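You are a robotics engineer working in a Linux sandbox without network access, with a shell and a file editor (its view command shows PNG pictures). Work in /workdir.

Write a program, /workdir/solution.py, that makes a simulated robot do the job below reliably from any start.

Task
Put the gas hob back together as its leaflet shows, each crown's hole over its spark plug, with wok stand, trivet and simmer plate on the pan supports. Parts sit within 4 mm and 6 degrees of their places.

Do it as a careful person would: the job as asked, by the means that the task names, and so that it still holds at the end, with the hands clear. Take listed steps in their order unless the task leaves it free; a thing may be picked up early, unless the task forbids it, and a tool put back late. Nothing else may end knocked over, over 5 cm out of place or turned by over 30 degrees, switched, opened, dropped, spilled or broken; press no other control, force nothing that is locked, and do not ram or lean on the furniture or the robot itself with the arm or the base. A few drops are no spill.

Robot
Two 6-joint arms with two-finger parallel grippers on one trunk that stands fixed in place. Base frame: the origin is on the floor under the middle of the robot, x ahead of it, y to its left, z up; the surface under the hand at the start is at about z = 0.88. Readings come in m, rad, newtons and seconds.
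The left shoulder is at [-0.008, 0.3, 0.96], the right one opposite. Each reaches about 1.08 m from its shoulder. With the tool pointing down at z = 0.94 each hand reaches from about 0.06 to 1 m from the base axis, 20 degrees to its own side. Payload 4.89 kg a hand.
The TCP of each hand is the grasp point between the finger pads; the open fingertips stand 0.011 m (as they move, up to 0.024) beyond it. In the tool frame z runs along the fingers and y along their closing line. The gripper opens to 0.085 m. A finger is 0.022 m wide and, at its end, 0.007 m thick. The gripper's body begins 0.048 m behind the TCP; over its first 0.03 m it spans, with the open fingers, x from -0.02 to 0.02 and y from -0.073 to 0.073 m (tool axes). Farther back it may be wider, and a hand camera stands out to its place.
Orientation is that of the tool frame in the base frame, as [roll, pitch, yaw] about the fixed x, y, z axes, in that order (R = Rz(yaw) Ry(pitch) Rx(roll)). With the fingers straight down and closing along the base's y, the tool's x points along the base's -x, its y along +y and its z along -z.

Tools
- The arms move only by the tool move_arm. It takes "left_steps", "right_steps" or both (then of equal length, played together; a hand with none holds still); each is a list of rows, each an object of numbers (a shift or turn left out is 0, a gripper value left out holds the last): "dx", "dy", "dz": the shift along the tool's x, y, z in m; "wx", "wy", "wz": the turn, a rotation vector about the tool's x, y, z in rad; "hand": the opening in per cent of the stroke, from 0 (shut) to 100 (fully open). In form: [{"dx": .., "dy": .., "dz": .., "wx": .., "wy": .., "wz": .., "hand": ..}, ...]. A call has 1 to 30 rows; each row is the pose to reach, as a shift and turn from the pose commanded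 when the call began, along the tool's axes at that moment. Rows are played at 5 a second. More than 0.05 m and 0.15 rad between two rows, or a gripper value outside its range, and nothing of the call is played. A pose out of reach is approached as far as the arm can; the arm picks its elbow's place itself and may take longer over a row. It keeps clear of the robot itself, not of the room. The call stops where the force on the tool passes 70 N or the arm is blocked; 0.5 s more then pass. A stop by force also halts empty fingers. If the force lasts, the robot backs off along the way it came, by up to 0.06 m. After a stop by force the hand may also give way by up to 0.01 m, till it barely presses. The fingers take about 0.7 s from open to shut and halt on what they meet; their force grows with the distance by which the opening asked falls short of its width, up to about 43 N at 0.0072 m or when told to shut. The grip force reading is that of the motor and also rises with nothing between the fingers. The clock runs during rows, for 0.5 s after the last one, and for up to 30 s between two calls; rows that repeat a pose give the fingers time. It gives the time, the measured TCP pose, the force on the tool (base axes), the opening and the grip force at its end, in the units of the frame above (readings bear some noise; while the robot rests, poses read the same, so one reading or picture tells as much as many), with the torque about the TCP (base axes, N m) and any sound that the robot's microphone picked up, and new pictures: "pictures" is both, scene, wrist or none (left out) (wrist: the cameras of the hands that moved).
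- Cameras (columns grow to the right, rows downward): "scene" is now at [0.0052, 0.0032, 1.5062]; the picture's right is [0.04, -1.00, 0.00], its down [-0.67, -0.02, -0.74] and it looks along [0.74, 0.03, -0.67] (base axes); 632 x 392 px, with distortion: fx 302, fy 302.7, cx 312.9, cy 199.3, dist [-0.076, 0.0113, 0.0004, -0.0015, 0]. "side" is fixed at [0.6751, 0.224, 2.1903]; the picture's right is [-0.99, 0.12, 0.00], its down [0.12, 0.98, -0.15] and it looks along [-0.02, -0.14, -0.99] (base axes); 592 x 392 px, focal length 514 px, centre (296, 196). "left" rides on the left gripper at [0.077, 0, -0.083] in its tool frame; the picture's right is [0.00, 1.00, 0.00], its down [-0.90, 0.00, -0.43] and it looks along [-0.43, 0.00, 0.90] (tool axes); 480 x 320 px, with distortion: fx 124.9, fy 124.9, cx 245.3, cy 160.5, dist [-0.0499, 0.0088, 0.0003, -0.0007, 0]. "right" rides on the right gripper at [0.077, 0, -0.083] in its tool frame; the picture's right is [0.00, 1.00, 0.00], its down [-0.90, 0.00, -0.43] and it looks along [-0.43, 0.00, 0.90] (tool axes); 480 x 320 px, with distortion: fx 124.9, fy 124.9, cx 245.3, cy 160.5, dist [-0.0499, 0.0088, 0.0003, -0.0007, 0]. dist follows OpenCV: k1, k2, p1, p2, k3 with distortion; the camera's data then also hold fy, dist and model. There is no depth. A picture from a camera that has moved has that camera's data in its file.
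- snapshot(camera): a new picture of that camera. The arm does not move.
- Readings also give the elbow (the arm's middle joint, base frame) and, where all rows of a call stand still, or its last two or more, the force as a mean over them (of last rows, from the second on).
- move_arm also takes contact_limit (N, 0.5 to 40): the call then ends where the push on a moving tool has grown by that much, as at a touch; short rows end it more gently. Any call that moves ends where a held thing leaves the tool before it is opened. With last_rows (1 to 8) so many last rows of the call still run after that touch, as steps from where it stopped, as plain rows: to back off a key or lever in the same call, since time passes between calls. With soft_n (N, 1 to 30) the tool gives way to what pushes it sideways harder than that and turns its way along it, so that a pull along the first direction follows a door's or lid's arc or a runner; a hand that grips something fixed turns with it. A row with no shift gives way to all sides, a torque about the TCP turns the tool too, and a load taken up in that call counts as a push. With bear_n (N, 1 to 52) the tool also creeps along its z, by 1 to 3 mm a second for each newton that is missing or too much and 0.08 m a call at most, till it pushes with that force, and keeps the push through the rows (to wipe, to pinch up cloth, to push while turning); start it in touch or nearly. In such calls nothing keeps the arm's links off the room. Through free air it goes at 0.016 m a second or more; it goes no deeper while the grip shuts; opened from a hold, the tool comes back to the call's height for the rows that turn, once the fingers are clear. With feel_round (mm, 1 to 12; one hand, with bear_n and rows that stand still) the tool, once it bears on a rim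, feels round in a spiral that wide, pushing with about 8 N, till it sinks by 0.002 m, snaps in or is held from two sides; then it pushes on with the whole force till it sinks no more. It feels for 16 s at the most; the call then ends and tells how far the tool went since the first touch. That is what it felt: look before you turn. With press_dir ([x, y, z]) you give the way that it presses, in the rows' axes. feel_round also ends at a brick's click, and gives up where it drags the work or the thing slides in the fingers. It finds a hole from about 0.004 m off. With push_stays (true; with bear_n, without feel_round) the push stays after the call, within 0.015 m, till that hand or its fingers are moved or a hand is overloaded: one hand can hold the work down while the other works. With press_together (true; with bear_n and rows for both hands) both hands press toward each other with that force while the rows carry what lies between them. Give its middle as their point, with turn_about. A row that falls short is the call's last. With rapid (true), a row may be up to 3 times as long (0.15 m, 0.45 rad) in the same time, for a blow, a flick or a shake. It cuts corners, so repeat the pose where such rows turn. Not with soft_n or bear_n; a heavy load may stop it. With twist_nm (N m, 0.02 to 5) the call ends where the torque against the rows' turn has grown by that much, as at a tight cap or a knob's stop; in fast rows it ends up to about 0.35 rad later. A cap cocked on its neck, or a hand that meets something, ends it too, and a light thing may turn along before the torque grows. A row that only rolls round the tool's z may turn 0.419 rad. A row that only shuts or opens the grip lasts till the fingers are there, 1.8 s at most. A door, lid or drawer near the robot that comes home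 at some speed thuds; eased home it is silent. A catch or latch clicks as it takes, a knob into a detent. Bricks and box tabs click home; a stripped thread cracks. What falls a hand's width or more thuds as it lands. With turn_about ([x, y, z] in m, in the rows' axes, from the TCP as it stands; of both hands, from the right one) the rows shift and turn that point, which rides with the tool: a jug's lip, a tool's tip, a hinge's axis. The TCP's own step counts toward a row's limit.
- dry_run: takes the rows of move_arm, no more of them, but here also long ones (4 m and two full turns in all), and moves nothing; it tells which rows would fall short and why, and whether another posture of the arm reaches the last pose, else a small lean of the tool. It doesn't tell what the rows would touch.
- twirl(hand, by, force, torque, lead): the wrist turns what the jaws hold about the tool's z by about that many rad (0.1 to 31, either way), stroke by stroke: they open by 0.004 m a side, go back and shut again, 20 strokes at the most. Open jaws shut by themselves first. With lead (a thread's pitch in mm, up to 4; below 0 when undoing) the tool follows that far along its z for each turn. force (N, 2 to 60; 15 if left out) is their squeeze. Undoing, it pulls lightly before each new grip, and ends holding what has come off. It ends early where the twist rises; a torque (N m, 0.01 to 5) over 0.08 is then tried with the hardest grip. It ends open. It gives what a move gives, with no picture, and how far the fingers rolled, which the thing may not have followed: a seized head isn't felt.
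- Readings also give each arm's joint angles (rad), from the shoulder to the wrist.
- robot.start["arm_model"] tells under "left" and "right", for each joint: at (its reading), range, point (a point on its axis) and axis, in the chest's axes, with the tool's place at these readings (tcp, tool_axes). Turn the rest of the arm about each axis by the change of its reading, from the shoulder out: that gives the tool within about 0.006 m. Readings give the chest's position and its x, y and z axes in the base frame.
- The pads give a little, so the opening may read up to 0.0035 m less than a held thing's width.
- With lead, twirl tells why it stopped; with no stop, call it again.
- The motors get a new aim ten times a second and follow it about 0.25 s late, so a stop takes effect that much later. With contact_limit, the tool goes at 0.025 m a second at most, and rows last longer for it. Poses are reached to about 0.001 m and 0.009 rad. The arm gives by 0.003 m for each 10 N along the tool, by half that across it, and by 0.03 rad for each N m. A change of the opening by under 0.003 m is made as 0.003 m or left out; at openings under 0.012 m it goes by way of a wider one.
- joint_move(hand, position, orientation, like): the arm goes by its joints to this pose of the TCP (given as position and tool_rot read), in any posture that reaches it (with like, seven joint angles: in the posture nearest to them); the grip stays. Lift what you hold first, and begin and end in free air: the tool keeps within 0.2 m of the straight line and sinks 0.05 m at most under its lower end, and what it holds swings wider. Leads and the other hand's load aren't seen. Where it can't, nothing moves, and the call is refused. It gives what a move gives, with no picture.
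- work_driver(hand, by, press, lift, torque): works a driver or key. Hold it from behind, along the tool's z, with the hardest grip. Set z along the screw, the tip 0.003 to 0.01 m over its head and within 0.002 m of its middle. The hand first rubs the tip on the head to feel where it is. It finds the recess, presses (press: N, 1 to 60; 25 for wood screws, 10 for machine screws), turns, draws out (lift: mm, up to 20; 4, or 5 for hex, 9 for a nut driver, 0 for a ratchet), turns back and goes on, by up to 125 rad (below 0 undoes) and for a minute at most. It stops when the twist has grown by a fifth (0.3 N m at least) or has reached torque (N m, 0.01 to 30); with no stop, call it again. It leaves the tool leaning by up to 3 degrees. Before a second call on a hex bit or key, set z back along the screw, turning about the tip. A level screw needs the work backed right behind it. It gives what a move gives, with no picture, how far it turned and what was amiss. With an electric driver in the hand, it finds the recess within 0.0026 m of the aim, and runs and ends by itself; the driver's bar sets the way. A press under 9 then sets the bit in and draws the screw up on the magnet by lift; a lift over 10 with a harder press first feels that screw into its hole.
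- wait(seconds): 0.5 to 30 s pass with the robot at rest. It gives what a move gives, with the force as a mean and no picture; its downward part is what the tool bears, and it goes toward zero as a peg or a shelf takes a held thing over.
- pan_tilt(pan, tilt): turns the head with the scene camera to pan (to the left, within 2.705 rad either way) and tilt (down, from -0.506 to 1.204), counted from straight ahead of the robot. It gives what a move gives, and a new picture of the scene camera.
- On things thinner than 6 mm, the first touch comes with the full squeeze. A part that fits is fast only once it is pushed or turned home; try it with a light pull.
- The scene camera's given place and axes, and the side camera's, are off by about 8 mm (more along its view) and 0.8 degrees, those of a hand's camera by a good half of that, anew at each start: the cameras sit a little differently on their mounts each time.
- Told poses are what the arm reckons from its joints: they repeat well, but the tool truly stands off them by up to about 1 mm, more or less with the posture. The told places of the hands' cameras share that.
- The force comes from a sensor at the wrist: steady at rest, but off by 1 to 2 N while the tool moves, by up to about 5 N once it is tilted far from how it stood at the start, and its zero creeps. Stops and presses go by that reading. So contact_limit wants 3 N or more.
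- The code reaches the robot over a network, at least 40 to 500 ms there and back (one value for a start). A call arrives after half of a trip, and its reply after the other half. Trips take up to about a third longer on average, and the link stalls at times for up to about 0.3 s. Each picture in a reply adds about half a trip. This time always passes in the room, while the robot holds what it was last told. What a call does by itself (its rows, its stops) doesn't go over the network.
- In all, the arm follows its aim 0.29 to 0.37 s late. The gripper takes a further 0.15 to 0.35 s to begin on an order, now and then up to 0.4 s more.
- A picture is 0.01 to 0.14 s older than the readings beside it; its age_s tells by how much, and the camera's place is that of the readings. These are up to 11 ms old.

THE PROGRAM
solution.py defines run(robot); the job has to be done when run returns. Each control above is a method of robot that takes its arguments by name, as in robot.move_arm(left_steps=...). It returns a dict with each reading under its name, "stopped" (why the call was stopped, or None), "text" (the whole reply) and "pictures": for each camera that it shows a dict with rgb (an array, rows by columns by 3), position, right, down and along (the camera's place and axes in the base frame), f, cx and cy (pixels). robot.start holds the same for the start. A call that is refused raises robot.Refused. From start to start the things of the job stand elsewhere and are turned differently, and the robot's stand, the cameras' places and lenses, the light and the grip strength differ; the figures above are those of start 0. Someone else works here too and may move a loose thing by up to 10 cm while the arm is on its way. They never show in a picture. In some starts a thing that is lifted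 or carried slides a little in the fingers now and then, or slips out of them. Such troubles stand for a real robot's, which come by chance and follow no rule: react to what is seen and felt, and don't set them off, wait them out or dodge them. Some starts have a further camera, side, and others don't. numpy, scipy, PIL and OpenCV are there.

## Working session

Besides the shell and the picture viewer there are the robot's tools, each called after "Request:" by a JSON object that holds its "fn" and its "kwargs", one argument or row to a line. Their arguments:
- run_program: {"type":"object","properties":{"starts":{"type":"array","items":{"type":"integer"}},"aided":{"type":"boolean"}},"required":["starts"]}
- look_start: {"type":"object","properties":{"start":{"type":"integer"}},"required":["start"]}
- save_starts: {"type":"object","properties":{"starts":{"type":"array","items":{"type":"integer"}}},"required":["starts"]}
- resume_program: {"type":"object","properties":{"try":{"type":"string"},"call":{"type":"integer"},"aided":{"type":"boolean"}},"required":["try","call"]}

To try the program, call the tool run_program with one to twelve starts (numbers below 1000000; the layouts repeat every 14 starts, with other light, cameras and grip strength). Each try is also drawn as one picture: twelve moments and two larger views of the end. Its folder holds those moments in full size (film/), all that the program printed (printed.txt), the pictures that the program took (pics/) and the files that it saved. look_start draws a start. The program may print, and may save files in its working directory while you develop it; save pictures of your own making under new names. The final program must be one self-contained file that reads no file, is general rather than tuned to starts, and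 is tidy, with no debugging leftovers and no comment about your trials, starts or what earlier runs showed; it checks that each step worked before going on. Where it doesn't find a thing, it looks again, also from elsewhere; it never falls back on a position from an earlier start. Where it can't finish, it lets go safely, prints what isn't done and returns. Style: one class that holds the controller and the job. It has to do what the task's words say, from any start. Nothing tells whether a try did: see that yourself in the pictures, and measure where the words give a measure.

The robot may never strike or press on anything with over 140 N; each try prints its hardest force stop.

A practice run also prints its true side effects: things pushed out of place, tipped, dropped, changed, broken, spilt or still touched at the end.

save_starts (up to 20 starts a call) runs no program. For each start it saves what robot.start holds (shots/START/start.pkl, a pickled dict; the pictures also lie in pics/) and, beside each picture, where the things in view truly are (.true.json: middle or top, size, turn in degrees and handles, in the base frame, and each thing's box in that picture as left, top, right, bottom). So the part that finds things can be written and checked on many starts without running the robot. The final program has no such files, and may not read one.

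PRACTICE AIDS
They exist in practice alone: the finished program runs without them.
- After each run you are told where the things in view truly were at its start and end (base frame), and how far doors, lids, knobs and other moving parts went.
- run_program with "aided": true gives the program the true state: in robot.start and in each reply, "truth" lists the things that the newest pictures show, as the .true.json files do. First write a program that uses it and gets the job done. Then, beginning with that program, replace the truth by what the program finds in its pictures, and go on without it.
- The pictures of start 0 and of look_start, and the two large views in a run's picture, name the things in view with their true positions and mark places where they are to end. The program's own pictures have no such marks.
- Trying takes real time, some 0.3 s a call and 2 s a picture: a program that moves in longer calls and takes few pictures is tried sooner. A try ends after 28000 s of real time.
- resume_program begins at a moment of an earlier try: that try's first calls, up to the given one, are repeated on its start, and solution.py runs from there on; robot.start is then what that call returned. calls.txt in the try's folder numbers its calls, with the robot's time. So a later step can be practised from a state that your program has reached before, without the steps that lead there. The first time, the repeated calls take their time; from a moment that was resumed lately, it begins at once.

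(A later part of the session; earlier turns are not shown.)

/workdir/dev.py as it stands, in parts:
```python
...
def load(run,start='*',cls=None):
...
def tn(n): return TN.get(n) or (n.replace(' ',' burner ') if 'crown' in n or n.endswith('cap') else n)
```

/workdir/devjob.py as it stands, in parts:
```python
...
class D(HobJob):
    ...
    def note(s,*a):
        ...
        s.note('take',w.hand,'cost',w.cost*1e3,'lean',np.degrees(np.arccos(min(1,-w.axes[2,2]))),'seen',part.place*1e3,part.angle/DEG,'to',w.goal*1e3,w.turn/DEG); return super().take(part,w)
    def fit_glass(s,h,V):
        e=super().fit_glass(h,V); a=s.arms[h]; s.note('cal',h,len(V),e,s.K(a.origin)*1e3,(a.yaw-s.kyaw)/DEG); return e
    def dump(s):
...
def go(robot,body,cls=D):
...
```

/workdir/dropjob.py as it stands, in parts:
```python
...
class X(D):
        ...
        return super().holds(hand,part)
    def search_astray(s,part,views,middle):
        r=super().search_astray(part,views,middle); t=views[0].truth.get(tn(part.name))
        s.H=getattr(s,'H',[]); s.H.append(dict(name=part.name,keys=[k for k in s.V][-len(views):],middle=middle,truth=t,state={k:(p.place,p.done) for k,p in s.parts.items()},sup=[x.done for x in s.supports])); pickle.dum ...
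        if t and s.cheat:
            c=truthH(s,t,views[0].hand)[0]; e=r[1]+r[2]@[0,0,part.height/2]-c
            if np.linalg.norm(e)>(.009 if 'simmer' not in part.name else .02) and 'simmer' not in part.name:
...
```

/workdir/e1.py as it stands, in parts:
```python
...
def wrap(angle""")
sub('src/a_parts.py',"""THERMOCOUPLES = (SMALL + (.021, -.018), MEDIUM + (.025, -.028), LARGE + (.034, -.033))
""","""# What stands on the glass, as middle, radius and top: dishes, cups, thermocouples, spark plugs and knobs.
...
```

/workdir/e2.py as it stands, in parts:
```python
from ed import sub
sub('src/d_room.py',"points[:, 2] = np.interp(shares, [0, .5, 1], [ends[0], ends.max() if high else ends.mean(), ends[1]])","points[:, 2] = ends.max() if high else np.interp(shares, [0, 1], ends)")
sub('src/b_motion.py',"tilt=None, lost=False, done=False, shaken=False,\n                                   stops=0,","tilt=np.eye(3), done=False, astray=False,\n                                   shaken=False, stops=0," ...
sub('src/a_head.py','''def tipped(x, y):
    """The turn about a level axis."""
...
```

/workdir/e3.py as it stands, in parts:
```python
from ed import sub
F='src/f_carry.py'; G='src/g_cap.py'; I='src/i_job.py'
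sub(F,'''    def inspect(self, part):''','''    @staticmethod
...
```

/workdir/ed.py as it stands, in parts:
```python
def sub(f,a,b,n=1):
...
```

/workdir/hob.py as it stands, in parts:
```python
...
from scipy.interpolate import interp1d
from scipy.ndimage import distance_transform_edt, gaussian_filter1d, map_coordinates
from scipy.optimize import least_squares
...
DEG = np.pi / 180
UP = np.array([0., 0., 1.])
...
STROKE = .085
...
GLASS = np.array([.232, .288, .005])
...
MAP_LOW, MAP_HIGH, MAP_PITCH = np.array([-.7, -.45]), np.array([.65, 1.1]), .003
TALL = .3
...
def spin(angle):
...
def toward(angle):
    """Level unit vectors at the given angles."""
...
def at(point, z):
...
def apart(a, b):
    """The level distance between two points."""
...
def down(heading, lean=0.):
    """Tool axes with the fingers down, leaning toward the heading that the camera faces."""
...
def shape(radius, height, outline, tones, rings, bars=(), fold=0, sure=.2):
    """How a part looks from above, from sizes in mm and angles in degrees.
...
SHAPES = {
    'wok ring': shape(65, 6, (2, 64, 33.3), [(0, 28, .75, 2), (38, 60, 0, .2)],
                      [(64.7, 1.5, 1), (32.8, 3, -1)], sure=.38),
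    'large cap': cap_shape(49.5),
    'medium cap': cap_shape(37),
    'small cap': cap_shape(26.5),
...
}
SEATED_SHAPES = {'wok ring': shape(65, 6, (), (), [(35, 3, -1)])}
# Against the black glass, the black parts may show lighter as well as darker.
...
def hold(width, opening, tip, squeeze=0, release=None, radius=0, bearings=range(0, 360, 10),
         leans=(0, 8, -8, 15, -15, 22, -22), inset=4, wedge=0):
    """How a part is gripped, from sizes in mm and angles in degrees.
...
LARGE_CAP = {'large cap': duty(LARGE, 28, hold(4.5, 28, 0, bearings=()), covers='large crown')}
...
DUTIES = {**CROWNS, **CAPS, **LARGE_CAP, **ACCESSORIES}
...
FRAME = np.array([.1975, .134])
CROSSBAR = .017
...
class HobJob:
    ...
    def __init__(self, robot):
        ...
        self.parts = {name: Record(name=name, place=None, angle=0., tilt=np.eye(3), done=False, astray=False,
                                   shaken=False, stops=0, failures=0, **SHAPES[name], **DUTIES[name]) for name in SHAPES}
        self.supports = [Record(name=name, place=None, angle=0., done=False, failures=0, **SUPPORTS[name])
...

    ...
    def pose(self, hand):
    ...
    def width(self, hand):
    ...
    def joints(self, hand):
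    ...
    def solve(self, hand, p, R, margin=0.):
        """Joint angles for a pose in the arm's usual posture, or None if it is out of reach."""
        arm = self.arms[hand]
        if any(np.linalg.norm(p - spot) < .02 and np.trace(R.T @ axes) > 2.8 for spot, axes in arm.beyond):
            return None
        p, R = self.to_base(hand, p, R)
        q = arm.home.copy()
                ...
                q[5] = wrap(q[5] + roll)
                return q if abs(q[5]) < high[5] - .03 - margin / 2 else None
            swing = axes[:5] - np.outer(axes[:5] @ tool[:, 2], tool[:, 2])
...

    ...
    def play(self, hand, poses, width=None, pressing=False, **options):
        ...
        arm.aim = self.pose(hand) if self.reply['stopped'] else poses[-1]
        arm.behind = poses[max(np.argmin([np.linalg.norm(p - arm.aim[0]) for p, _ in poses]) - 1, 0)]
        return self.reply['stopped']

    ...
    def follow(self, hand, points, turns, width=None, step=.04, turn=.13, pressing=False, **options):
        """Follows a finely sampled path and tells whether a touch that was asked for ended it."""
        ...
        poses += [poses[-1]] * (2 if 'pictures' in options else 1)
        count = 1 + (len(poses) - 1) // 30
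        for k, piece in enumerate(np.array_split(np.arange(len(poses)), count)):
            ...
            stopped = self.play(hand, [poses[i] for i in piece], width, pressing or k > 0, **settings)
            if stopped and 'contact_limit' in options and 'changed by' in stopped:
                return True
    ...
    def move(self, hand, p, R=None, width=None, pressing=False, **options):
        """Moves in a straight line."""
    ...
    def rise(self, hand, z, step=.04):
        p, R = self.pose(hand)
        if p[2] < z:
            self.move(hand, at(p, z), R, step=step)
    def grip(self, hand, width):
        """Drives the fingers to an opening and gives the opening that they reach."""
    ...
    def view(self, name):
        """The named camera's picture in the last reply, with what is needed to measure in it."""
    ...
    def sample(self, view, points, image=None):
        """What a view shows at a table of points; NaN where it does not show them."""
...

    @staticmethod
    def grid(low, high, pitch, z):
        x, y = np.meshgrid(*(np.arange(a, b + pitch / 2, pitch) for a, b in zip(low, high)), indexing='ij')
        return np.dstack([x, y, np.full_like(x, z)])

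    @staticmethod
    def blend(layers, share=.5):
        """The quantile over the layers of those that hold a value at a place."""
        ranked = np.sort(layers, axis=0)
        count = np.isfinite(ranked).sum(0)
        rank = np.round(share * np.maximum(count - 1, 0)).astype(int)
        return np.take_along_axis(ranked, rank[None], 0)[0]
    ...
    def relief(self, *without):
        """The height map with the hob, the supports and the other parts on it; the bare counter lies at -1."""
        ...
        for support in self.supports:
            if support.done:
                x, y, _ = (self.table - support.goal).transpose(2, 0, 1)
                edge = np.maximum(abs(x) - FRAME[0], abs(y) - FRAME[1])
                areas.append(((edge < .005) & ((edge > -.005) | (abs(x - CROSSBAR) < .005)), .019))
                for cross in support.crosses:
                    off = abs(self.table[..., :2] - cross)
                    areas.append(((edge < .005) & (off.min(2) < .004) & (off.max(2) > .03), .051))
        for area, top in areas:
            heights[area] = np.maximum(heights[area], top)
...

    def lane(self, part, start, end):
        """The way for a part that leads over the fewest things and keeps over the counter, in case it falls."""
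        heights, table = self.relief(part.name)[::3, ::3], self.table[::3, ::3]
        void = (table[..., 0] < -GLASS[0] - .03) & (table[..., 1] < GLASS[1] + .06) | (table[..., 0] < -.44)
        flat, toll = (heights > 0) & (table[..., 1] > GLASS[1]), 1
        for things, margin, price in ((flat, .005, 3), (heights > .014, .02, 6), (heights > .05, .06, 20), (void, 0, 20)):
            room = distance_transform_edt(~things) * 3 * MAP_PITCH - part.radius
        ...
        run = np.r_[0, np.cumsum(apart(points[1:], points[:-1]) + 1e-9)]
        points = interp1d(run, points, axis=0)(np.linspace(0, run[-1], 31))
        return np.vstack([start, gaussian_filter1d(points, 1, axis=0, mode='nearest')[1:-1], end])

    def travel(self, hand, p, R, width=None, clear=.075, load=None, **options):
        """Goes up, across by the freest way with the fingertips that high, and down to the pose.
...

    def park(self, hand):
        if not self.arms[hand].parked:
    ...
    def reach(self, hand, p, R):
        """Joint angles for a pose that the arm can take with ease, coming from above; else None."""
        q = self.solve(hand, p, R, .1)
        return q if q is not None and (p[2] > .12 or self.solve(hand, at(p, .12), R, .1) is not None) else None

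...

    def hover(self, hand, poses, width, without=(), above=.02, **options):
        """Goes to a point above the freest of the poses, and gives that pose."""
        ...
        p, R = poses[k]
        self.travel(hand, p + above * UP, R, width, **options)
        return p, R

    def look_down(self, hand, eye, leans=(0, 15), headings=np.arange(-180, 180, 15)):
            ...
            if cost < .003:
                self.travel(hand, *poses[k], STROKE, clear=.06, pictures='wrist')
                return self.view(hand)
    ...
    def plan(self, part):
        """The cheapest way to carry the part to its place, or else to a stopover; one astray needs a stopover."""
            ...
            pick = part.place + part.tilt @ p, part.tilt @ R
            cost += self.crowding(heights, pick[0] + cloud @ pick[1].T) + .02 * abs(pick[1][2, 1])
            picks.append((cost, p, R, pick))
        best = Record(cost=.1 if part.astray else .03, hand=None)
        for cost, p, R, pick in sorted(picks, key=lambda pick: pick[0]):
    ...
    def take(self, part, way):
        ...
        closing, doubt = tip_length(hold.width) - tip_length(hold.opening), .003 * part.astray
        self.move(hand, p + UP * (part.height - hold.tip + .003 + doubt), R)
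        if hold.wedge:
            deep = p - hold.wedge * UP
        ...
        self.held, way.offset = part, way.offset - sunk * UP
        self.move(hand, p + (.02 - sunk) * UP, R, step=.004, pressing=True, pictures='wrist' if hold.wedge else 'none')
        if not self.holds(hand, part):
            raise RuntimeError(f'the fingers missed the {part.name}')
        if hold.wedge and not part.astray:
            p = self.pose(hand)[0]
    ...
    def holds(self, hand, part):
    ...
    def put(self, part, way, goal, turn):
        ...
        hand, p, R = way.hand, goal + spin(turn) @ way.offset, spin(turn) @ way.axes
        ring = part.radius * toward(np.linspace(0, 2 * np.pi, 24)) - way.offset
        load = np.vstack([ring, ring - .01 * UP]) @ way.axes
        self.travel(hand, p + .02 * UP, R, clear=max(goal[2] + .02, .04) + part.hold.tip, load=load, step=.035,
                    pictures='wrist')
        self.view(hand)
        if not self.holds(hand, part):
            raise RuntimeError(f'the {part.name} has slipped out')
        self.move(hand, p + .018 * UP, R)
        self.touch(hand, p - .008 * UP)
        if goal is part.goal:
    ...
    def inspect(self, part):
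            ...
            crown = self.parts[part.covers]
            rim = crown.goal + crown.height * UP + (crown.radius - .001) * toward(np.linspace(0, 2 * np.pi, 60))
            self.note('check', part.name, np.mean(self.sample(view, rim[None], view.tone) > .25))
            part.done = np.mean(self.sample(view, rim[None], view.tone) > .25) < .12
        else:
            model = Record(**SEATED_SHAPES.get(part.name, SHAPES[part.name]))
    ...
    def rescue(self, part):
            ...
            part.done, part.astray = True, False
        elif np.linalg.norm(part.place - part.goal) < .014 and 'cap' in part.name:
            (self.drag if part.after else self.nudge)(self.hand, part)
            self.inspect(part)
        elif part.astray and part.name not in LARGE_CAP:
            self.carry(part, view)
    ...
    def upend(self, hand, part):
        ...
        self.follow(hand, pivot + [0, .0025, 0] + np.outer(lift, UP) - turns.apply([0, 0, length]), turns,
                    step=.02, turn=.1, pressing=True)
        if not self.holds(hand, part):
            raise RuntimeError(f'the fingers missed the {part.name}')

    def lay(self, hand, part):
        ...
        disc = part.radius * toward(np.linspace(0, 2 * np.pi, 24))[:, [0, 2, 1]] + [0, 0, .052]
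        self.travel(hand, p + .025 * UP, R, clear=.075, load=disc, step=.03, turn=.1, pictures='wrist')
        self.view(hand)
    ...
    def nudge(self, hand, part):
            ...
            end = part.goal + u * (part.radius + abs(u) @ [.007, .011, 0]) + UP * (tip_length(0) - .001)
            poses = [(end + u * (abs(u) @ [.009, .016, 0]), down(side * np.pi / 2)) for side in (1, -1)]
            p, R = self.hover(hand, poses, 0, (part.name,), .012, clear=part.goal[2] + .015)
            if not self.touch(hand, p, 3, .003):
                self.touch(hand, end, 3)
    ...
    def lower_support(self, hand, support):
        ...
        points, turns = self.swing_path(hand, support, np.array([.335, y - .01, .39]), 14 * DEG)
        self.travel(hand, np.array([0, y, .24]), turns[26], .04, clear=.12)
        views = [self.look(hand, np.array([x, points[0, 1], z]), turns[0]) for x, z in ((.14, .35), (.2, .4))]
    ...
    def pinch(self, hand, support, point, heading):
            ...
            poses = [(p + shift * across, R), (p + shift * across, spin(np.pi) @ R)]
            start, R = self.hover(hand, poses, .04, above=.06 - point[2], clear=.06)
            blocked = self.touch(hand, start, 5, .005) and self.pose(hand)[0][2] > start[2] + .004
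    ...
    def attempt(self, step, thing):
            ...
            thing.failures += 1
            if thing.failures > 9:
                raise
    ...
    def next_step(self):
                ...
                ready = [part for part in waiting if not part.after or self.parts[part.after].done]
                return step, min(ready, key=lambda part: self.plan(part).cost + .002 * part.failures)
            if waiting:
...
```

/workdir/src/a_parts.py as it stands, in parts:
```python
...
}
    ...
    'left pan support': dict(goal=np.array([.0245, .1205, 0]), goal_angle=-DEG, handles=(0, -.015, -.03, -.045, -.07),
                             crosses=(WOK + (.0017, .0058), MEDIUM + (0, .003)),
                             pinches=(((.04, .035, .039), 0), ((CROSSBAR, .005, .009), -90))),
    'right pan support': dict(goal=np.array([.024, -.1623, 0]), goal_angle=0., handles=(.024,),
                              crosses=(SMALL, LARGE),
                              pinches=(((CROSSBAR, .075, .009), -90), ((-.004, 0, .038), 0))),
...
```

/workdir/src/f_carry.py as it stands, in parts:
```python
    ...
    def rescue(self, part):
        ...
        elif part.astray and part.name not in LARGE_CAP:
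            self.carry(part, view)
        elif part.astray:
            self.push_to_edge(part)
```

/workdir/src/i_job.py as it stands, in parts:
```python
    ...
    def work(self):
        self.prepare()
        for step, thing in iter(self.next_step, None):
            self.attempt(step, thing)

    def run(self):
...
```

```bash
cd /workdir && grep -h "## check" runs/042_start*/log.txt | sed 's/^[0-9]* ## check //' | sort | cut -c1-100
```

```text
large cap 0.05 | (122.5 -162.0 30.0) y-85 t0
large cap 0.07 | (125.7 -161.1 30.0) y-89 t0
large cap 0.12 | (121.5 -162.0 30.0) y-84 t0
large cap 0.32 | (125.5 -181.0 31.0) y-95 t3
large crown 0.39 (0.8 -0.5) 360.93 | (123.5 -162.0 20.0) y-20 t0
large crown 0.43 (-0.2 -1.5) 360.57 | (124.3 -162.5 20.0) y-21 t0
large crown 0.43 (1.0 -1.0) 360.00 | (124.5 -163.0 20.0) y-21 t0
large crown 0.45 (-0.7 0.2) 360.00 | -
large crown 0.46 (0.0 1.2) 359.07 | (123.5 -161.0 20.0) y-22 t0
medium cap 0.00 | (125.5 151.0 30.0) y-88 t0
medium cap 0.02 | (125.5 151.0 30.0) y-99 t0
medium cap 0.12 | (126.4 150.7 30.0) y-89 t0
medium cap 0.18 | (125.5 150.0 30.0) y-96 t0
medium crown 0.34 (0.0 -1.5) 360.43 | (125.5 149.0 20.0) y-27 t0
medium crown 0.34 (0.0 -1.5) 360.43 | (125.5 149.0 20.0) y-27 t0
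medium crown 0.35 (0.0 -0.3) 361.00 | (125.5 150.0 20.0) y-27 t0
medium crown 0.39 (0.3 -0.5) 360.07 | (125.5 150.0 20.0) y-28 t0
medium crown 0.43 (-0.7 -0.3) 360.43 | (125.7 151.4 20.0) y-28 t0
medium crown 0.43 (-0.7 0.0) 360.07 | (125.7 151.4 20.0) y-28 t0
medium crown 0.45 (0.3 0.0) 360.07 | -
simmer plate 0.27 (-0.5 -0.5) -0.07 | (114.5 -153.0 54.0) y-89 t1
simmer plate 0.30 (-0.3 0.0) -0.07 | (114.5 -154.0 54.0) y-89 t1
small cap 0.00 | (-74.4 -161.8 28.0) y-86 t0
small cap 0.00 | (-76.5 -162.0 28.0) y-90 t0
small cap 0.00 | (-77.5 -163.0 28.0) y-134 t0
small cap 0.07 | (-76.5 -162.0 28.0) y-85 t0
small crown 0.42 (-0.2 0.5) 360.03 | (-77.5 -162.0 17.0) y-16 t0
small crown 0.44 (0.0 0.0) 360.03 | (-77.5 -162.0 17.0) y-16 t0
small crown 0.44 (0.0 0.2) 359.67 | (-77.5 -162.0 17.0) y-16 t0
small crown 0.46 (-0.2 0.5) 360.03 | (-77.5 -162.0 17.0) y-16 t0
small crown 0.46 (0.3 -0.5) 360.03 | (-75.2 -162.5 17.0) y-16 t0
small crown 0.57 (0.0 -0.3) 360.25 | (-75.2 -162.5 17.0) y-16 t0
trivet 0.39 (0.7 0.5) 1.50 | (-76.5 -162.0 53.0) y-89 t1
trivet 0.42 (0.5 -0.8) 0.00 | (-75.5 -163.0 53.0) y-90 t1
wok cap 0.27 (-0.5 -0.8) 2.29 | (-75.5 163.0 36.0) y5 t3
wok cap 0.29 (-0.2 0.3) 1.72 | (-75.5 164.0 36.0) y22 t0
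wok cap 0.35 (0.5 1.3) 4.01 | (-74.5 165.0 35.0) y-75 t0
wok cap 0.40 (-2.0 1.8) 2.86 | (-76.6 165.6 35.0) y67 t0
wok crown 0.40 (0.7 0.5) 120.00 | (-74.5 164.0 24.0) y-87 t0
wok crown 0.43 (0.0 0.2) 120.57 | (-75.5 163.0 24.0) y-87 t0
wok crown 0.43 (0.3 -1.0) 120.00 | (-74.5 162.0 24.0) y-87 t0
wok crown 0.44 (-0.3 1.0) 119.43 | (-74.5 164.0 24.0) y-87 t0
wok crown 0.45 (1.3 -1.3) 120.57 | (-74.5 162.0 24.0) y-87 t0
wok crown 0.47 (0.5 -0.5) 119.07 | (-73.7 162.7 24.0) y-88 t0
wok crown 0.47 (1.0 -1.0) 119.07 | (-73.7 162.7 24.0) y-88 t0
wok crown 0.48 (0.3 0.3) 119.43 | (-75.5 164.0 24.0) y-87 t0
wok crown 0.51 (0.5 0.8) 120.00 | (-74.5 164.0 24.0) y-87 t0
wok ring 0.20 (1.0 -1.2) 1.15 | (-74.5 162.0 36.0) y-88 t0
wok ring 0.22 (-0.5 -2.3) 1.72 | (-75.5 161.0 36.0) y-102 t0
wok ring 0.22 (0.0 1.0) 3.44 | (-75.5 164.0 36.0) y79 t0
wok ring 0.22 (0.0 1.3) 0.57 | (-75.5 164.0 36.0) y79 t0
wok ring 0.23 (1.0 0.2) -1.72 | (-74.5 163.0 37.0) y-88 t1
wok ring 0.25 (1.0 -0.5) 4.01 | (-73.7 162.7 36.0) y-88 t0
wok ring 0.26 (-0.5 -2.0) 2.86 | (-75.5 161.0 36.0) y-102 t0
wok ring 0.28 (0.7 -1.0) -0.57 | (-73.7 162.7 36.0) y-88 t0
wok stand 0.51 (-0.3 0.8) 0.43 | (-73.5 171.0 67.0) y-91 t0
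wok stand 0.53 (0.2 0.5) 0.43 | (-73.5 169.0 67.0) y89 t0
```

```bash
cd /workdir && cat > t48.py <<'E'
from dev import *
tiles=[]
for s in (57,58,64,65):
    J=load(42,s); row=[]
    for name in('small cap','medium cap','large cap','wok ring','wok cap'):
        ks=[k for k in J.V if name in k and 'inspect' in k]
        P=J.parts[name]
        if not ks: row.append(np.zeros((281,281,3))); continue
        v=J.V[ks[0]]; T=J.grid(P.goal[:2]-.07,P.goal[:2]+.07,.0005,P.goal[2]+.003)
        im=np.nan_to_num(np.sqrt(J.sample(v,T,v.rgb)/255))*255; row.append(im[::-1,::-1])
    tiles.append(np.hstack(row))
save(np.vstack(tiles).astype(np.uint8),'a')
E
python t48.py; ls v/a.png
```

```text
Traceback (most recent call last):
  File "/workdir/t48.py", line 12, in <module>
    save(np.vstack(tiles).astype(np.uint8),'a')
    ~~~~^^^^^^^^^^^^^^^^^^^^^^^^^^^^^^^^^^^^^^^
  File "/workdir/lib.py", line 96, in save
    ims=[np.dstack([i]*3) if i.ndim==2 else i for i in ims]
                             ^^^^^^
AttributeError: 'str' object has no attribute 'ndim'
ls: cannot access 'v/a.png': No such file or directory
```

```bash
cd /workdir && sed -n 92,104p lib.py; sed -i "s/^save(np.vstack(tiles).astype(np.uint8),'a')/cv2.imwrite('v\/a.png',np.vstack(tiles).astype(np.uint8)[...,::-1])/" t48.py && python t48.py
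```

```text
    return np.linalg.solve(A,b)
def start(s): return pickle.load(open(f'/workdir/shots/{s}/start.pkl','rb'))
def save(f,ims,cols=None,g=1):
    if not isinstance(ims,list): ims=[ims]
    ims=[np.dstack([i]*3) if i.ndim==2 else i for i in ims]
    cols=cols or len(ims); h=max(i.shape[0] for i in ims); w=max(i.shape[1] for i in ims); rows=-(-len(ims)//cols)
    M=np.zeros((rows*h,cols*w,3),np.uint8)
    for k,im in enumerate(ims): M[k//cols*h:k//cols*h+im.shape[0],k%cols*w:k%cols*w+im.shape[1]]=np.clip(im,0,255)
    cv2.imwrite('/workdir/v/'+f+'.png',(255*(M[:,:,::-1]/255.)**g).astype(np.uint8))
class Arm:
    def __init__(s,start,h):
        m=start['arm_model'][h]; k=[0,1,3,4,5,6]; c=np.array(start['chest position'])
        s.q0=np.array(m['at'])[k]; s.lim=np.array(m['range'])[k]; s.pt=np.array(m['point'])[k]+c; s.ax=np.array(m['axis'])[k]
```

View /workdir/v/a.png

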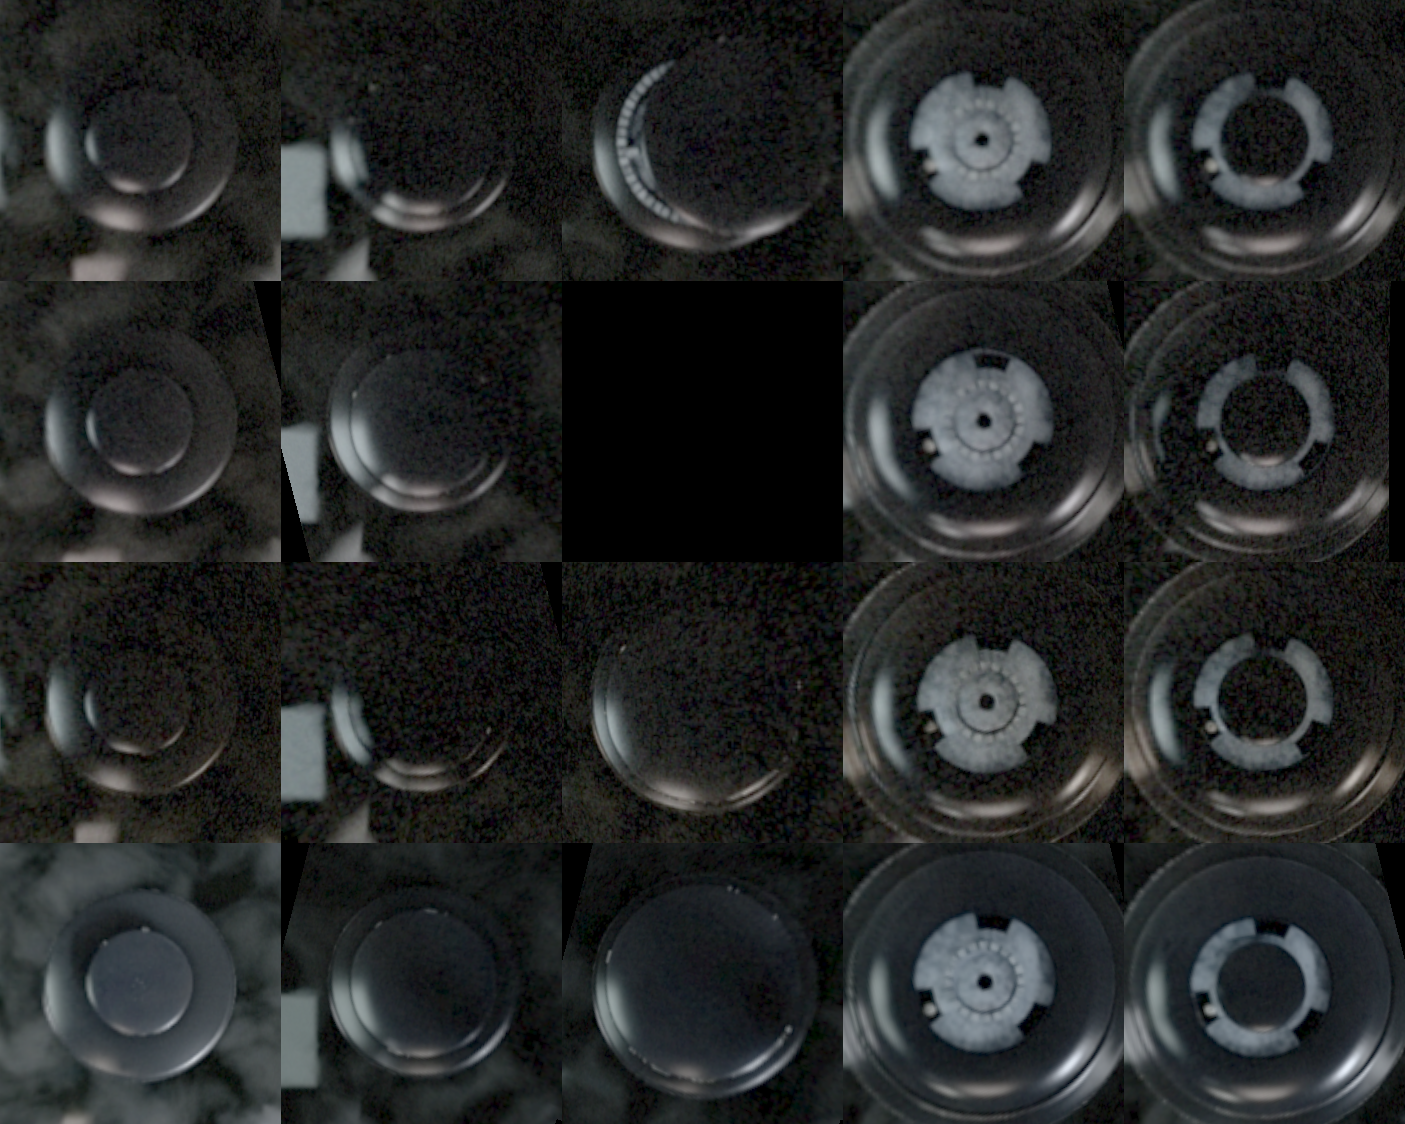

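```bash
cd /workdir && cat > t48.py <<'E'
from dev import *
for s in (42,57,58,64,65):
    J=load(42,s)
    for name in('small cap','medium cap','large cap'):
        C=J.parts[J.parts[name].covers]; o=[]
        for nm in (name,C.name):
          for k in [k for k in J.V if nm in k and 'inspect' in k]:
            v=J.V[k]; n=int(2*np.pi*C.radius/.0005)
            rim=np.array([C.goal+C.height*UP+(C.radius-d)*toward(np.linspace(0,2*np.pi,n,endpoint=False)) for d in (.0015,.0025,.0035)])
            t=J.sample(v,rim,v.tone).mean(0); hp=t-gaussian_filter1d(t,4,mode='wrap'); r=gaussian_filter1d(abs(hp),14,mode='wrap'); m=gaussian_filter1d(t,14,mode='wrap')
            o.append(f"{nm[-3:]} rough{np.round(np.percentile(r,[50,85,95]),3)} tone{np.round(np.percentile(m,[50,85]),2)}")
        print(s,name[:3],' | '.join(o))
E
python t48.py
```

```text
42 sma 
42 med own rough[0.073 0.092 0.102] tone[0.28 0.34]
42 lar own rough[0.094 0.117 0.125] tone[0.36 0.44]
57 sma cap rough[0.005 0.007 0.008] tone[0.04 0.09] | own rough[0.054 0.069 0.071] tone[0.45 0.54]
57 med cap rough[0.003 0.005 0.007] tone[0.01 0.04] | own rough[0.043 0.061 0.063] tone[0.24 0.32] | own rough[0.04  0.06  0.063] tone[0.25 0.31]
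57 lar cap rough[0.011 0.071 0.077] tone[0.08 0.49] | cap rough[0.005 0.007 0.007] tone[0.03 0.14] | own rough[0.056 0.067 0.077] tone[0.41 0.44]
58 sma cap rough[0.004 0.005 0.006] tone[0.04 0.07] | own rough[0.077 0.089 0.095] tone[0.43 0.52] | own rough[0.081 0.091 0.102] tone[0.46 0.52]
58 med cap rough[0.005 0.009 0.011] tone[0.05 0.27] | own rough[0.042 0.056 0.064] tone[0.23 0.29]
58 lar own rough[0.068 0.09  0.1  ] tone[0.39 0.44]
64 sma cap rough[0.006 0.006 0.007] tone[0.02 0.04] | own rough[0.083 0.101 0.11 ] tone[0.36 0.42]
64 med cap rough[0.004 0.005 0.005] tone[0.01 0.02] | own rough[0.059 0.086 0.092] tone[0.23 0.3 ]
64 lar cap rough[0.006 0.008 0.01 ] tone[0.03 0.11] | own rough[0.096 0.139 0.145] tone[0.4 0.5]
65 sma cap rough[0.002 0.002 0.003] tone[0.1  0.14] | own rough[0.119 0.139 0.166] tone[0.7  0.77] | own rough[0.082 0.089 0.101] tone[0.4  0.48]
65 med cap rough[0.003 0.005 0.008] tone[0.03 0.19] | own rough[0.073 0.081 0.085] tone[0.3  0.39] | own rough[0.07  0.093 0.105] tone[0.34 0.46]
65 lar cap rough[0.002 0.003 0.004] tone[0.04 0.11] | own rough[0.075 0.103 0.111] tone[0.32 0.41]
```

```bash
cd /workdir && cp -r src src_ctx7 && cat > e4.py <<'E'
from ed import sub
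import re
s=open('src/d_room.py').read()
a=s.index("    @staticmethod\n    def crowding"); b=s.index("    def lane(")
s=s[:a]+'''    @staticmethod
    def depth(heights, points):
        """How far the points lie under the height map."""
        cell = np.clip(np.round((points[..., :2] - MAP_LOW) / MAP_PITCH).astype(int), 0, np.array(heights.shape) - 1)
        return heights[cell[..., 0], cell[..., 1]] - points[..., 2]

    def crowding(self, heights, points):
        """The share of the points that lie under the height map."""
        return np.clip(self.depth(heights, points) / .002, 0, 1).mean()

'''+s[b:]
a=s.index("    def travel("); b=s.index("    def park(")
s=s[:a]+'''    def routes(self, hand, p, R, width, load):
        """Ways to a pose as (points, turns), the best first: over what is low, by a margin, and round what is tall."""
        (p0, R0), shares = self.pose(hand), np.linspace(0, 1, 61)
        swing, margin = self.swing(hand, p, R0, R), .025
        heights, cloud = self.relief(), np.vstack([self.cloud(self.width(hand), 15), self.cloud(width, 15)])
        vias = [(p0 + p) / 2, *self.grid((-.3, -.05), (.1, .55), .15, 0).reshape(-1, 3)]
        ways = [(interp1d([0, .5, 1], [p0, via, p], axis=0)(shares), np.zeros(3), .5) for via in vias]
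        floors = [np.linspace(p0[2], p[2], 61), max(p0[2], p[2])]
        if load is not None:
            heights, cloud, middle = self.relief(self.held.name), np.vstack([cloud, load]), load.mean(0)
            ways.append((self.lane(self.held, p0 + R0 @ middle, p + R @ middle), middle, 0))
            floors, margin = [np.r_[p0[2], np.zeros(59), p[2]]], .01
        ground = maximum_filter(np.maximum(heights, 0) * (heights < TALL), 2 * int(margin / MAP_PITCH) + 1) + margin
        routes = []
        for early, late in ((0, 1), (0, .5), (.5, 1), (.3, .7)):
            turns = swing(np.clip((shares - early) / (late - early), 0, 1))
            turned = cloud @ turns.as_matrix().transpose(0, 2, 1)
            for (way, offset, extra), floor in product(ways, floors):
                points = (way - turns.apply(offset)) * [1, 1, 0]
                lowest = np.maximum(self.depth(ground, points[:, None] + turned).max(1), floor)
                points[:, 2] = (lowest - .6 * apart(points[:, None], points)).max(1)
                cost = np.linalg.norm(np.diff([p0, *points, p], axis=0), axis=1).sum() - .01 * (late - early) + extra
                routes.append((cost + 300 * self.crowding(heights, points[:, None] + turned), points, turns))
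        return [route[1:] for route in sorted(routes, key=lambda route: route[0])]

    def passable(self, hand, points, turns):
        """Whether the arm reaches all of a path without its wrist running into the stop."""
        roll = self.joints(hand)[5]
        for point, R in zip(points[10::10], turns[10::10].as_matrix()):
            q = self.solve(hand, point, R)
            if q is None or abs(q[5] - roll) > np.pi:
                return False
            roll = q[5]
        return True

    def travel(self, hand, p, R, width=None, load=None, **options):
        """Goes to a pose by the best way.

        load: points of the part that it holds, in the tool's axes. It is carried low and slowly, as it may fall.
        """
        routes = self.routes(hand, p, R, self.width(hand) if width is None else width, load)
        points, turns = next((route for route in routes if self.passable(hand, *route)), (None, None))
        if points is None:
            raise RuntimeError(f'no way leads the {hand} arm there')
        step = .04 if load is None else .015
        if points[0, 2] > self.pose(hand)[0][2] + .012:
            self.rise(hand, points[0, 2], step)
        points, turns = np.vstack([self.pose(hand)[0], points, p]), turns[np.r_[0, :61, 60]]
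        if points[-2, 2] > p[2] + .012:
            self.follow(hand, points[:-1], turns[:-1], width, step)
            points, turns = points[-2:], turns[-2:]
        self.follow(hand, points, turns, width, step, **options)

'''+s[b:]
open('src/d_room.py','w').write(s)
sub('src/d_room.py',"np.linspace(0, run[-1], 31))\n        return np.vstack([start, gaussian_filter1d(points, 1,","np.linspace(0, run[-1], 61))\n        return np.vstack([start, gaussian_filter1d(points, 2,")
sub('src/d_room.py',"        void = (table[..., 0] < -GLASS[0] - .03) & (table[..., 1] < GLASS[1] + .06) | (table[..., 0] < -.44)\n        flat, toll = (heights > 0) & (table[..., 1] > GLASS[1]), 1",
"        x, y = table[..., 0], table[..., 1]\n        void = (x < -.17) & (y < .03) | (x < -GLASS[0] - .02) & (y < GLASS[1] + .06) | (x < -.44)\n        flat, toll = (heights > 0) & (y > GLASS[1]), 1")
sub('src/d_room.py',"(void, 0, 20))","(void, .01, 30))")
sub('src/d_room.py','''            if support.done:
                x, y, _ = (self.table - support.goal).transpose(2, 0, 1)
                edge = np.maximum(abs(x) - FRAME[0], abs(y) - FRAME[1])
                areas.append(((edge < .005) & ((edge > -.005) | (abs(x - CROSSBAR) < .005)), .019))
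                for cross in support.crosses:
                    off = abs(self.table[..., :2] - cross)
                    areas.append(((edge < .005) & (off.min(2) < .004) & (off.max(2) > .03), .051))
''','''            if support.place is not None:
                x, y, _ = (self.table - support.place).transpose(2, 0, 1)
                edge = np.maximum(abs(x) - FRAME[0], abs(y) - FRAME[1])
                frame = (edge < .005) & ((edge > -.005) | (abs(x - CROSSBAR) < .005))
                areas.append((frame, .019) if support.done else (edge < .02, .051))
                for cross in support.crosses:
                    off = abs(self.table[..., :2] - cross)
                    areas.append(((edge < .005) & (off.min(2) < .004) & (off.max(2) > .03), .051))
''')
sub('src/d_room.py','''        q = self.solve(hand, p, R, .1)
        return q if''','''        if any(apart(p, spot) < .02 and np.trace(R.T @ axes) > 2.8 for spot, axes in self.arms[hand].beyond):
            return None
        q = self.solve(hand, p, R, .1)
        return q if''')
sub('src/d_room.py',"above=.02, **options):","above=.02):")
sub('src/d_room.py',"R, width, **options)\n        return p, R","R, width)\n        return p, R")
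sub('src/d_room.py',"STROKE, clear=.06, pictures","STROKE, pictures")
sub('src/a_head.py',"gaussian_filter1d, map_coordinates","gaussian_filter1d, map_coordinates, maximum_filter")
sub('src/b_motion.py','''        if any(np.linalg.norm(p - spot) < .02 and np.trace(R.T @ axes) > 2.8 for spot, axes in arm.beyond):
            return None
''','')
sub('src/b_motion.py',"return q if abs(q[5]) < high[5] - .03 - margin / 2 else None","return q if abs(q[5]) < high[5] - .03 - margin / 2 and apart(points[4], points[0]) > .23 else None")
sub('src/b_motion.py','''        arm.behind = poses[max(np.argmin([np.linalg.norm(p - arm.aim[0]) for p, _ in poses]) - 1, 0)]
''','''        row = np.argmin([np.linalg.norm(p - arm.aim[0]) for p, _ in poses])
        arm.behind = poses[max(row - 2, 0) if self.reply['stopped'] else row // 2]
''')
sub('src/b_motion.py',"count = 1 + (len(poses) - 1) // 30","count = 1 + (len(poses) - 1) // (9 if self.held and self.held.hold.wedge else 30)")
sub('src/b_motion.py','''            if stopped and 'contact_limit' in options''','''            if self.held and not self.holds(hand, self.held):
                raise RuntimeError(f'the {self.held.name} is not in the fingers')
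            if stopped and 'contact_limit' in options''')
sub('src/b_motion.py',"shaken=False, stops=0, failures=0, **SHAPES[name], **DUTIES[name]) for name in SHAPES}","shaken=False, stops=0, failures=0, tried=[], **SHAPES[name], **DUTIES[name])\n                      for name in SHAPES}")
f='src/f_carry.py'
sub(f,"+ .02 * abs(pick[1][2, 1])\n","+ .02 * abs(pick[1][2, 1])\n            cost += .002 * sum(np.trace(pick[1].T @ tried) > 2.5 for tried in part.tried)\n")
sub(f,'''        self.move(hand, p + UP * (part.height - hold.tip + .003 + doubt), R)
''','''        part.tried.append(R)
        self.move(hand, p + UP * (part.height - hold.tip + .003 + doubt), R)
''')
sub(f,'''        self.move(hand, p + (.02 - sunk) * UP, R, step=.004, pressing=True, pictures='wrist' if hold.wedge else 'none')
        if not self.holds(hand, part):
            raise RuntimeError(f'the fingers missed the {part.name}')
''','''        self.move(hand, p + (.012 - sunk) * UP, R, step=.004, pressing=True, pictures='wrist' if hold.wedge else 'none')
''')
sub(f,'''        ring = part.radius * toward(np.linspace(0, 2 * np.pi, 24)) - way.offset
        load = np.vstack([ring, ring - .01 * UP]) @ way.axes
        self.travel(hand, p + .02 * UP, R, clear=max(goal[2] + .02, .04) + part.hold.tip, load=load, step=.035,
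                    pictures='wrist')
        self.view(hand)
        if not self.holds(hand, part):
            raise RuntimeError(f'the {part.name} has slipped out')
        self.move(hand, p + .018 * UP, R)
''','''        rim = part.radius * toward(np.linspace(0, 2 * np.pi, 24, endpoint=False))
        self.travel(hand, p + .02 * UP, R, load=(np.vstack([rim, rim / 2]) - way.offset) @ way.axes, pictures='wrist')
        self.view(hand)
        self.move(hand, p + .018 * UP, R)
''')
sub(f,"        p, R = self.pose(hand)\n        self.grip(hand, part.hold.release)","        part.tried.clear()\n        p, R = self.pose(hand)\n        self.grip(hand, part.hold.release)")
sub(f,'''            rim = crown.goal + crown.height * UP + (crown.radius - .001) * toward(np.linspace(0, 2 * np.pi, 60))
            self.note('check', part.name, np.mean(self.sample(view, rim[None], view.tone) > .25))
            part.done = np.mean(self.sample(view, rim[None], view.tone) > .25) < .12
''','''            rim = (crown.radius - .0025) * toward(np.arange(0, 2 * np.pi, .0005 / crown.radius))
            tones = self.sample(view, (at(crown.goal, crown.goal[2] + crown.height) + rim)[None], view.tone)[0]
            teeth = gaussian_filter1d(abs(tones - gaussian_filter1d(tones, 4, mode='wrap')), 14, mode='wrap')
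            self.note('check', part.name, 10 * np.percentile(teeth, 90))
            part.done = np.percentile(teeth, 90) < .022
''')
sub(f,'''        elif np.linalg.norm(part.place - part.goal) < .014 and 'cap' in part.name:
            (self.drag if part.after else self.nudge)(self.hand, part)
            self.inspect(part)
''','''        elif part.after and np.linalg.norm(part.place - part.goal) < .014:
            self.drag(self.hand, part)
            self.inspect(part)
        elif part.name in LARGE_CAP and np.linalg.norm(part.place - part.goal) < .025:
            self.nudge(self.hand, part)
            self.inspect(part)
''')
sub('src/a_parts.py',"SEATED_SHAPES = {'wok ring': shape(65, 6, (), (), [(35, 3, -1)])}","SEATED_SHAPES = {'wok ring': shape(65, 6, (), (), [(35, 3, -1)], sure=.13),\n                 'wok cap': shape(23.2, 5, (), (), [(23, 1.5, 1)], sure=.16)}")
f='src/g_cap.py'
sub(f,'''                    step=.02, turn=.1, pressing=True)
        if not self.holds(hand, part):
            raise RuntimeError(f'the fingers missed the {part.name}')
''','''                    step=.02, turn=.1, pressing=True)
''')
sub(f,"clear=.075, load=disc, step=.03, turn=.1, pictures","load=disc, turn=.1, pictures")
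sub(f,'''        if not self.holds(hand, part):
            raise RuntimeError(f'the {part.name} has slipped out')
''','')
sub(f,'''            poses = [(end + u * (abs(u) @ [.009, .016, 0]), down(side * np.pi / 2)) for side in (1, -1)]
            p, R = self.hover(hand, poses, 0, (part.name,), .012, clear=part.goal[2] + .015)
''','''            room = abs(u) @ [.009, .016, 0] + max(u @ (part.place - part.goal), 0)
            poses = [(end + room * u, down(side * np.pi / 2)) for side in (1, -1)]
            p, R = self.hover(hand, poses, 0, (part.name,), .012)
''')
f='src/h_supports.py'
sub(f,", .04, clear=.12)",", .04)")
sub(f,"above=.06 - point[2], clear=.06)","above=.06 - point[2])")
sub('src/i_job.py',"self.plan(part).cost + .002 * part.failures)","self.plan(part).cost + .002 * part.failures + .05 * part.height)")
sub('src/i_job.py',"thing.failures > 9","thing.failures > 11")
E
python e4.py && python build.py && grep -n "clear=" hob.py; cat > t46.py <<'E'
from t13 import *
import time
for n in (4,9):
    J=setup(n); frame(J.robot.J,n); J.note=print; J.reply=J.robot.r; h='right'; J.view=lambda h:0
    def show(): print([tuple(np.round(x[1]*1e3).astype(int).tolist()) for x in J.robot.log][::2],J.robot.n); J.robot.log=[]; J.robot.n=0
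    P=J.parts['small crown']; w=J.plan(P); h=w.hand; print(h,P.place,w.goal)
    t=time.time(); J.travel(h,P.place+w.offset+.012*UP,w.axes,.0477); show(); print(time.time()-t)
    J.held=P; rim=P.radius*toward(np.linspace(0,6.28,24)); t=time.time(); J.travel(h,w.goal+spin(w.turn)@w.offset+.02*UP,spin(w.turn)@w.axes,load=(rim-w.offset)@w.axes); show(); print(time.time()-t); J.held=None
    h='right'
    for s in J.supports: s.done=True; s.place=s.goal
    for k in('wok stand','trivet'): J.parts[k].place=J.parts[k].goal
    J.travel(h,np.array([-.077,-.085,.097]),down(90*DEG)); J.robot.log=[]
    J.travel(h,np.array([-.423,.533,.078]),down(150*DEG),STROKE); show()
E
python t46.py
```

```text
right [-0.1865  0.513   0.    ] [-0.077  -0.1625  0.007 ]
[(-363, 158, 394), (-338, 209, 360), (-313, 260, 326), (-288, 310, 292), (-262, 361, 258), (-237, 412, 224), (-212, 462, 190), (-186, 513, 156), (-186, 513, 118), (-186, 513, 42)] 2
0.6315796375274658
[(-187, 498, 41), (-188, 469, 40), (-188, 440, 46), (-190, 411, 47), (-196, 384, 56), (-204, 358, 48), (-205, 329, 46), (-194, 301, 46), (-181, 274, 45), (-169, 247, 46), (-163, 220, 53), (-161, 191, 53), (-160, 161, 53), (-155, 132, 53), (-145, 104, 53), (-132, 78, 53), (-120, 53, 46), (-106, 26, 45), (-94, 0, 45), (-84, -29, 45), (-80, -58, 45), (-80, -87, 49), (-80, -115, 55), (-79, -142, 66), (-77, -163, 57)] 2
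1.1650919914245605
[(-92, -63, 97), (-135, 2, 95), (-174, 61, 119), (-217, 125, 123), (-255, 183, 89), (-298, 247, 88), (-330, 319, 85), (-361, 390, 83), (-392, 462, 80), (-423, 533, 78)] 3
right [-0.16    0.5007  0.    ] [-0.077  -0.1625  0.007 ]
  UNREACH right [-0.2197  0.1453  0.353 ] [ 0.0004 -0.0004 -1.    ]
[(-220, 145, 353), (-209, 210, 314), (-198, 275, 274), (-187, 339, 235), (-176, 404, 196), (-165, 468, 156), (-160, 501, 137), (-160, 501, 74), (-160, 501, 42)] 2
0.5348851680755615
[(-167, 488, 41), (-176, 459, 40), (-179, 432, 47), (-181, 402, 47), (-187, 375, 56), (-195, 349, 47), (-196, 319, 46), (-185, 291, 46), (-173, 264, 45), (-164, 238, 53), (-161, 208, 53), (-161, 178, 53), (-159, 148, 53), (-152, 120, 53), (-139, 92, 53), (-126, 66, 53), (-114, 41, 46), (-100, 14, 45), (-88, -13, 45), (-82, -42, 45), (-80, -72, 46), (-80, -101, 49), (-80, -129, 60), (-78, -157, 66), (-77, -163, 57)] 2
0.9616410732269287
[(-87, -60, 97), (-115, 11, 104), (-141, 77, 134), (-179, 146, 134), (-217, 206, 110), (-255, 267, 84), (-297, 334, 82), (-339, 400, 81), (-381, 467, 79), (-423, 533, 78)] 3
```

```bash
cd /workdir && cat > e4.py <<'E'
from ed import sub
sub('src/f_carry.py','''            self.carry(part, view)
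        elif''','''            self.carry(part, view)
            for support in self.supports:
                support.done &= any(self.parts[name].done for name in support.bears)
        elif''')
sub('src/a_parts.py',"crosses=(WOK + (.0017, .0058), MEDIUM + (0, .003)),","crosses=(WOK + (.0017, .0058), MEDIUM + (0, .003)), bears=('wok stand',),")
sub('src/a_parts.py',"crosses=(SMALL, LARGE),","crosses=(SMALL, LARGE), bears=('trivet', 'simmer plate'),")
sub('src/i_job.py','''        self.prepare()
        for step, thing in iter(self.next_step, None):
            self.attempt(step, thing)
''','''        """Takes one step after another, and at the end looks once more at what lies on the supports."""
        self.prepare()
        for review in ((), ACCESSORIES):
            for name in review:
                self.parts[name].shaken = True
            for step, thing in iter(self.next_step, None):
                self.attempt(step, thing)
''')
E
python e4.py && python build.py && cat > solution.py <<'E'
import sys,os; sys.path.insert(0,'/workdir')
from devjob import *
def run(robot): go(robot,lambda J:J.run())
E
python - <<'E'
import re
s=open('/workdir/devjob.py').read()
s=s.replace("    def fit_glass(","""    def search_astray(s,part,views,middle):
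        r=super().search_astray(part,views,middle); t=views[0].truth.get(tn(part.name))
        s.H=getattr(s,'H',[]); s.H.append(dict(name=part.name,keys=[k for k in s.V][-len(views):],middle=middle,truth=t,state={k:(p.place,p.done) for k,p in s.parts.items()},sup=[x.done for x in s.supports])); pickle.dump(s.H,open('hunts.pkl','wb'))
        return r
    def fit_glass(""")
open('/workdir/devjob.py','w').write(s)
s=open('/workdir/dropjob.py').read()
s=re.sub(r"        s\.H=getattr.*\n","",s); open('/workdir/dropjob.py','w').write(s)
E
python -c "import devjob,dropjob"
```

```text
(no output)
```

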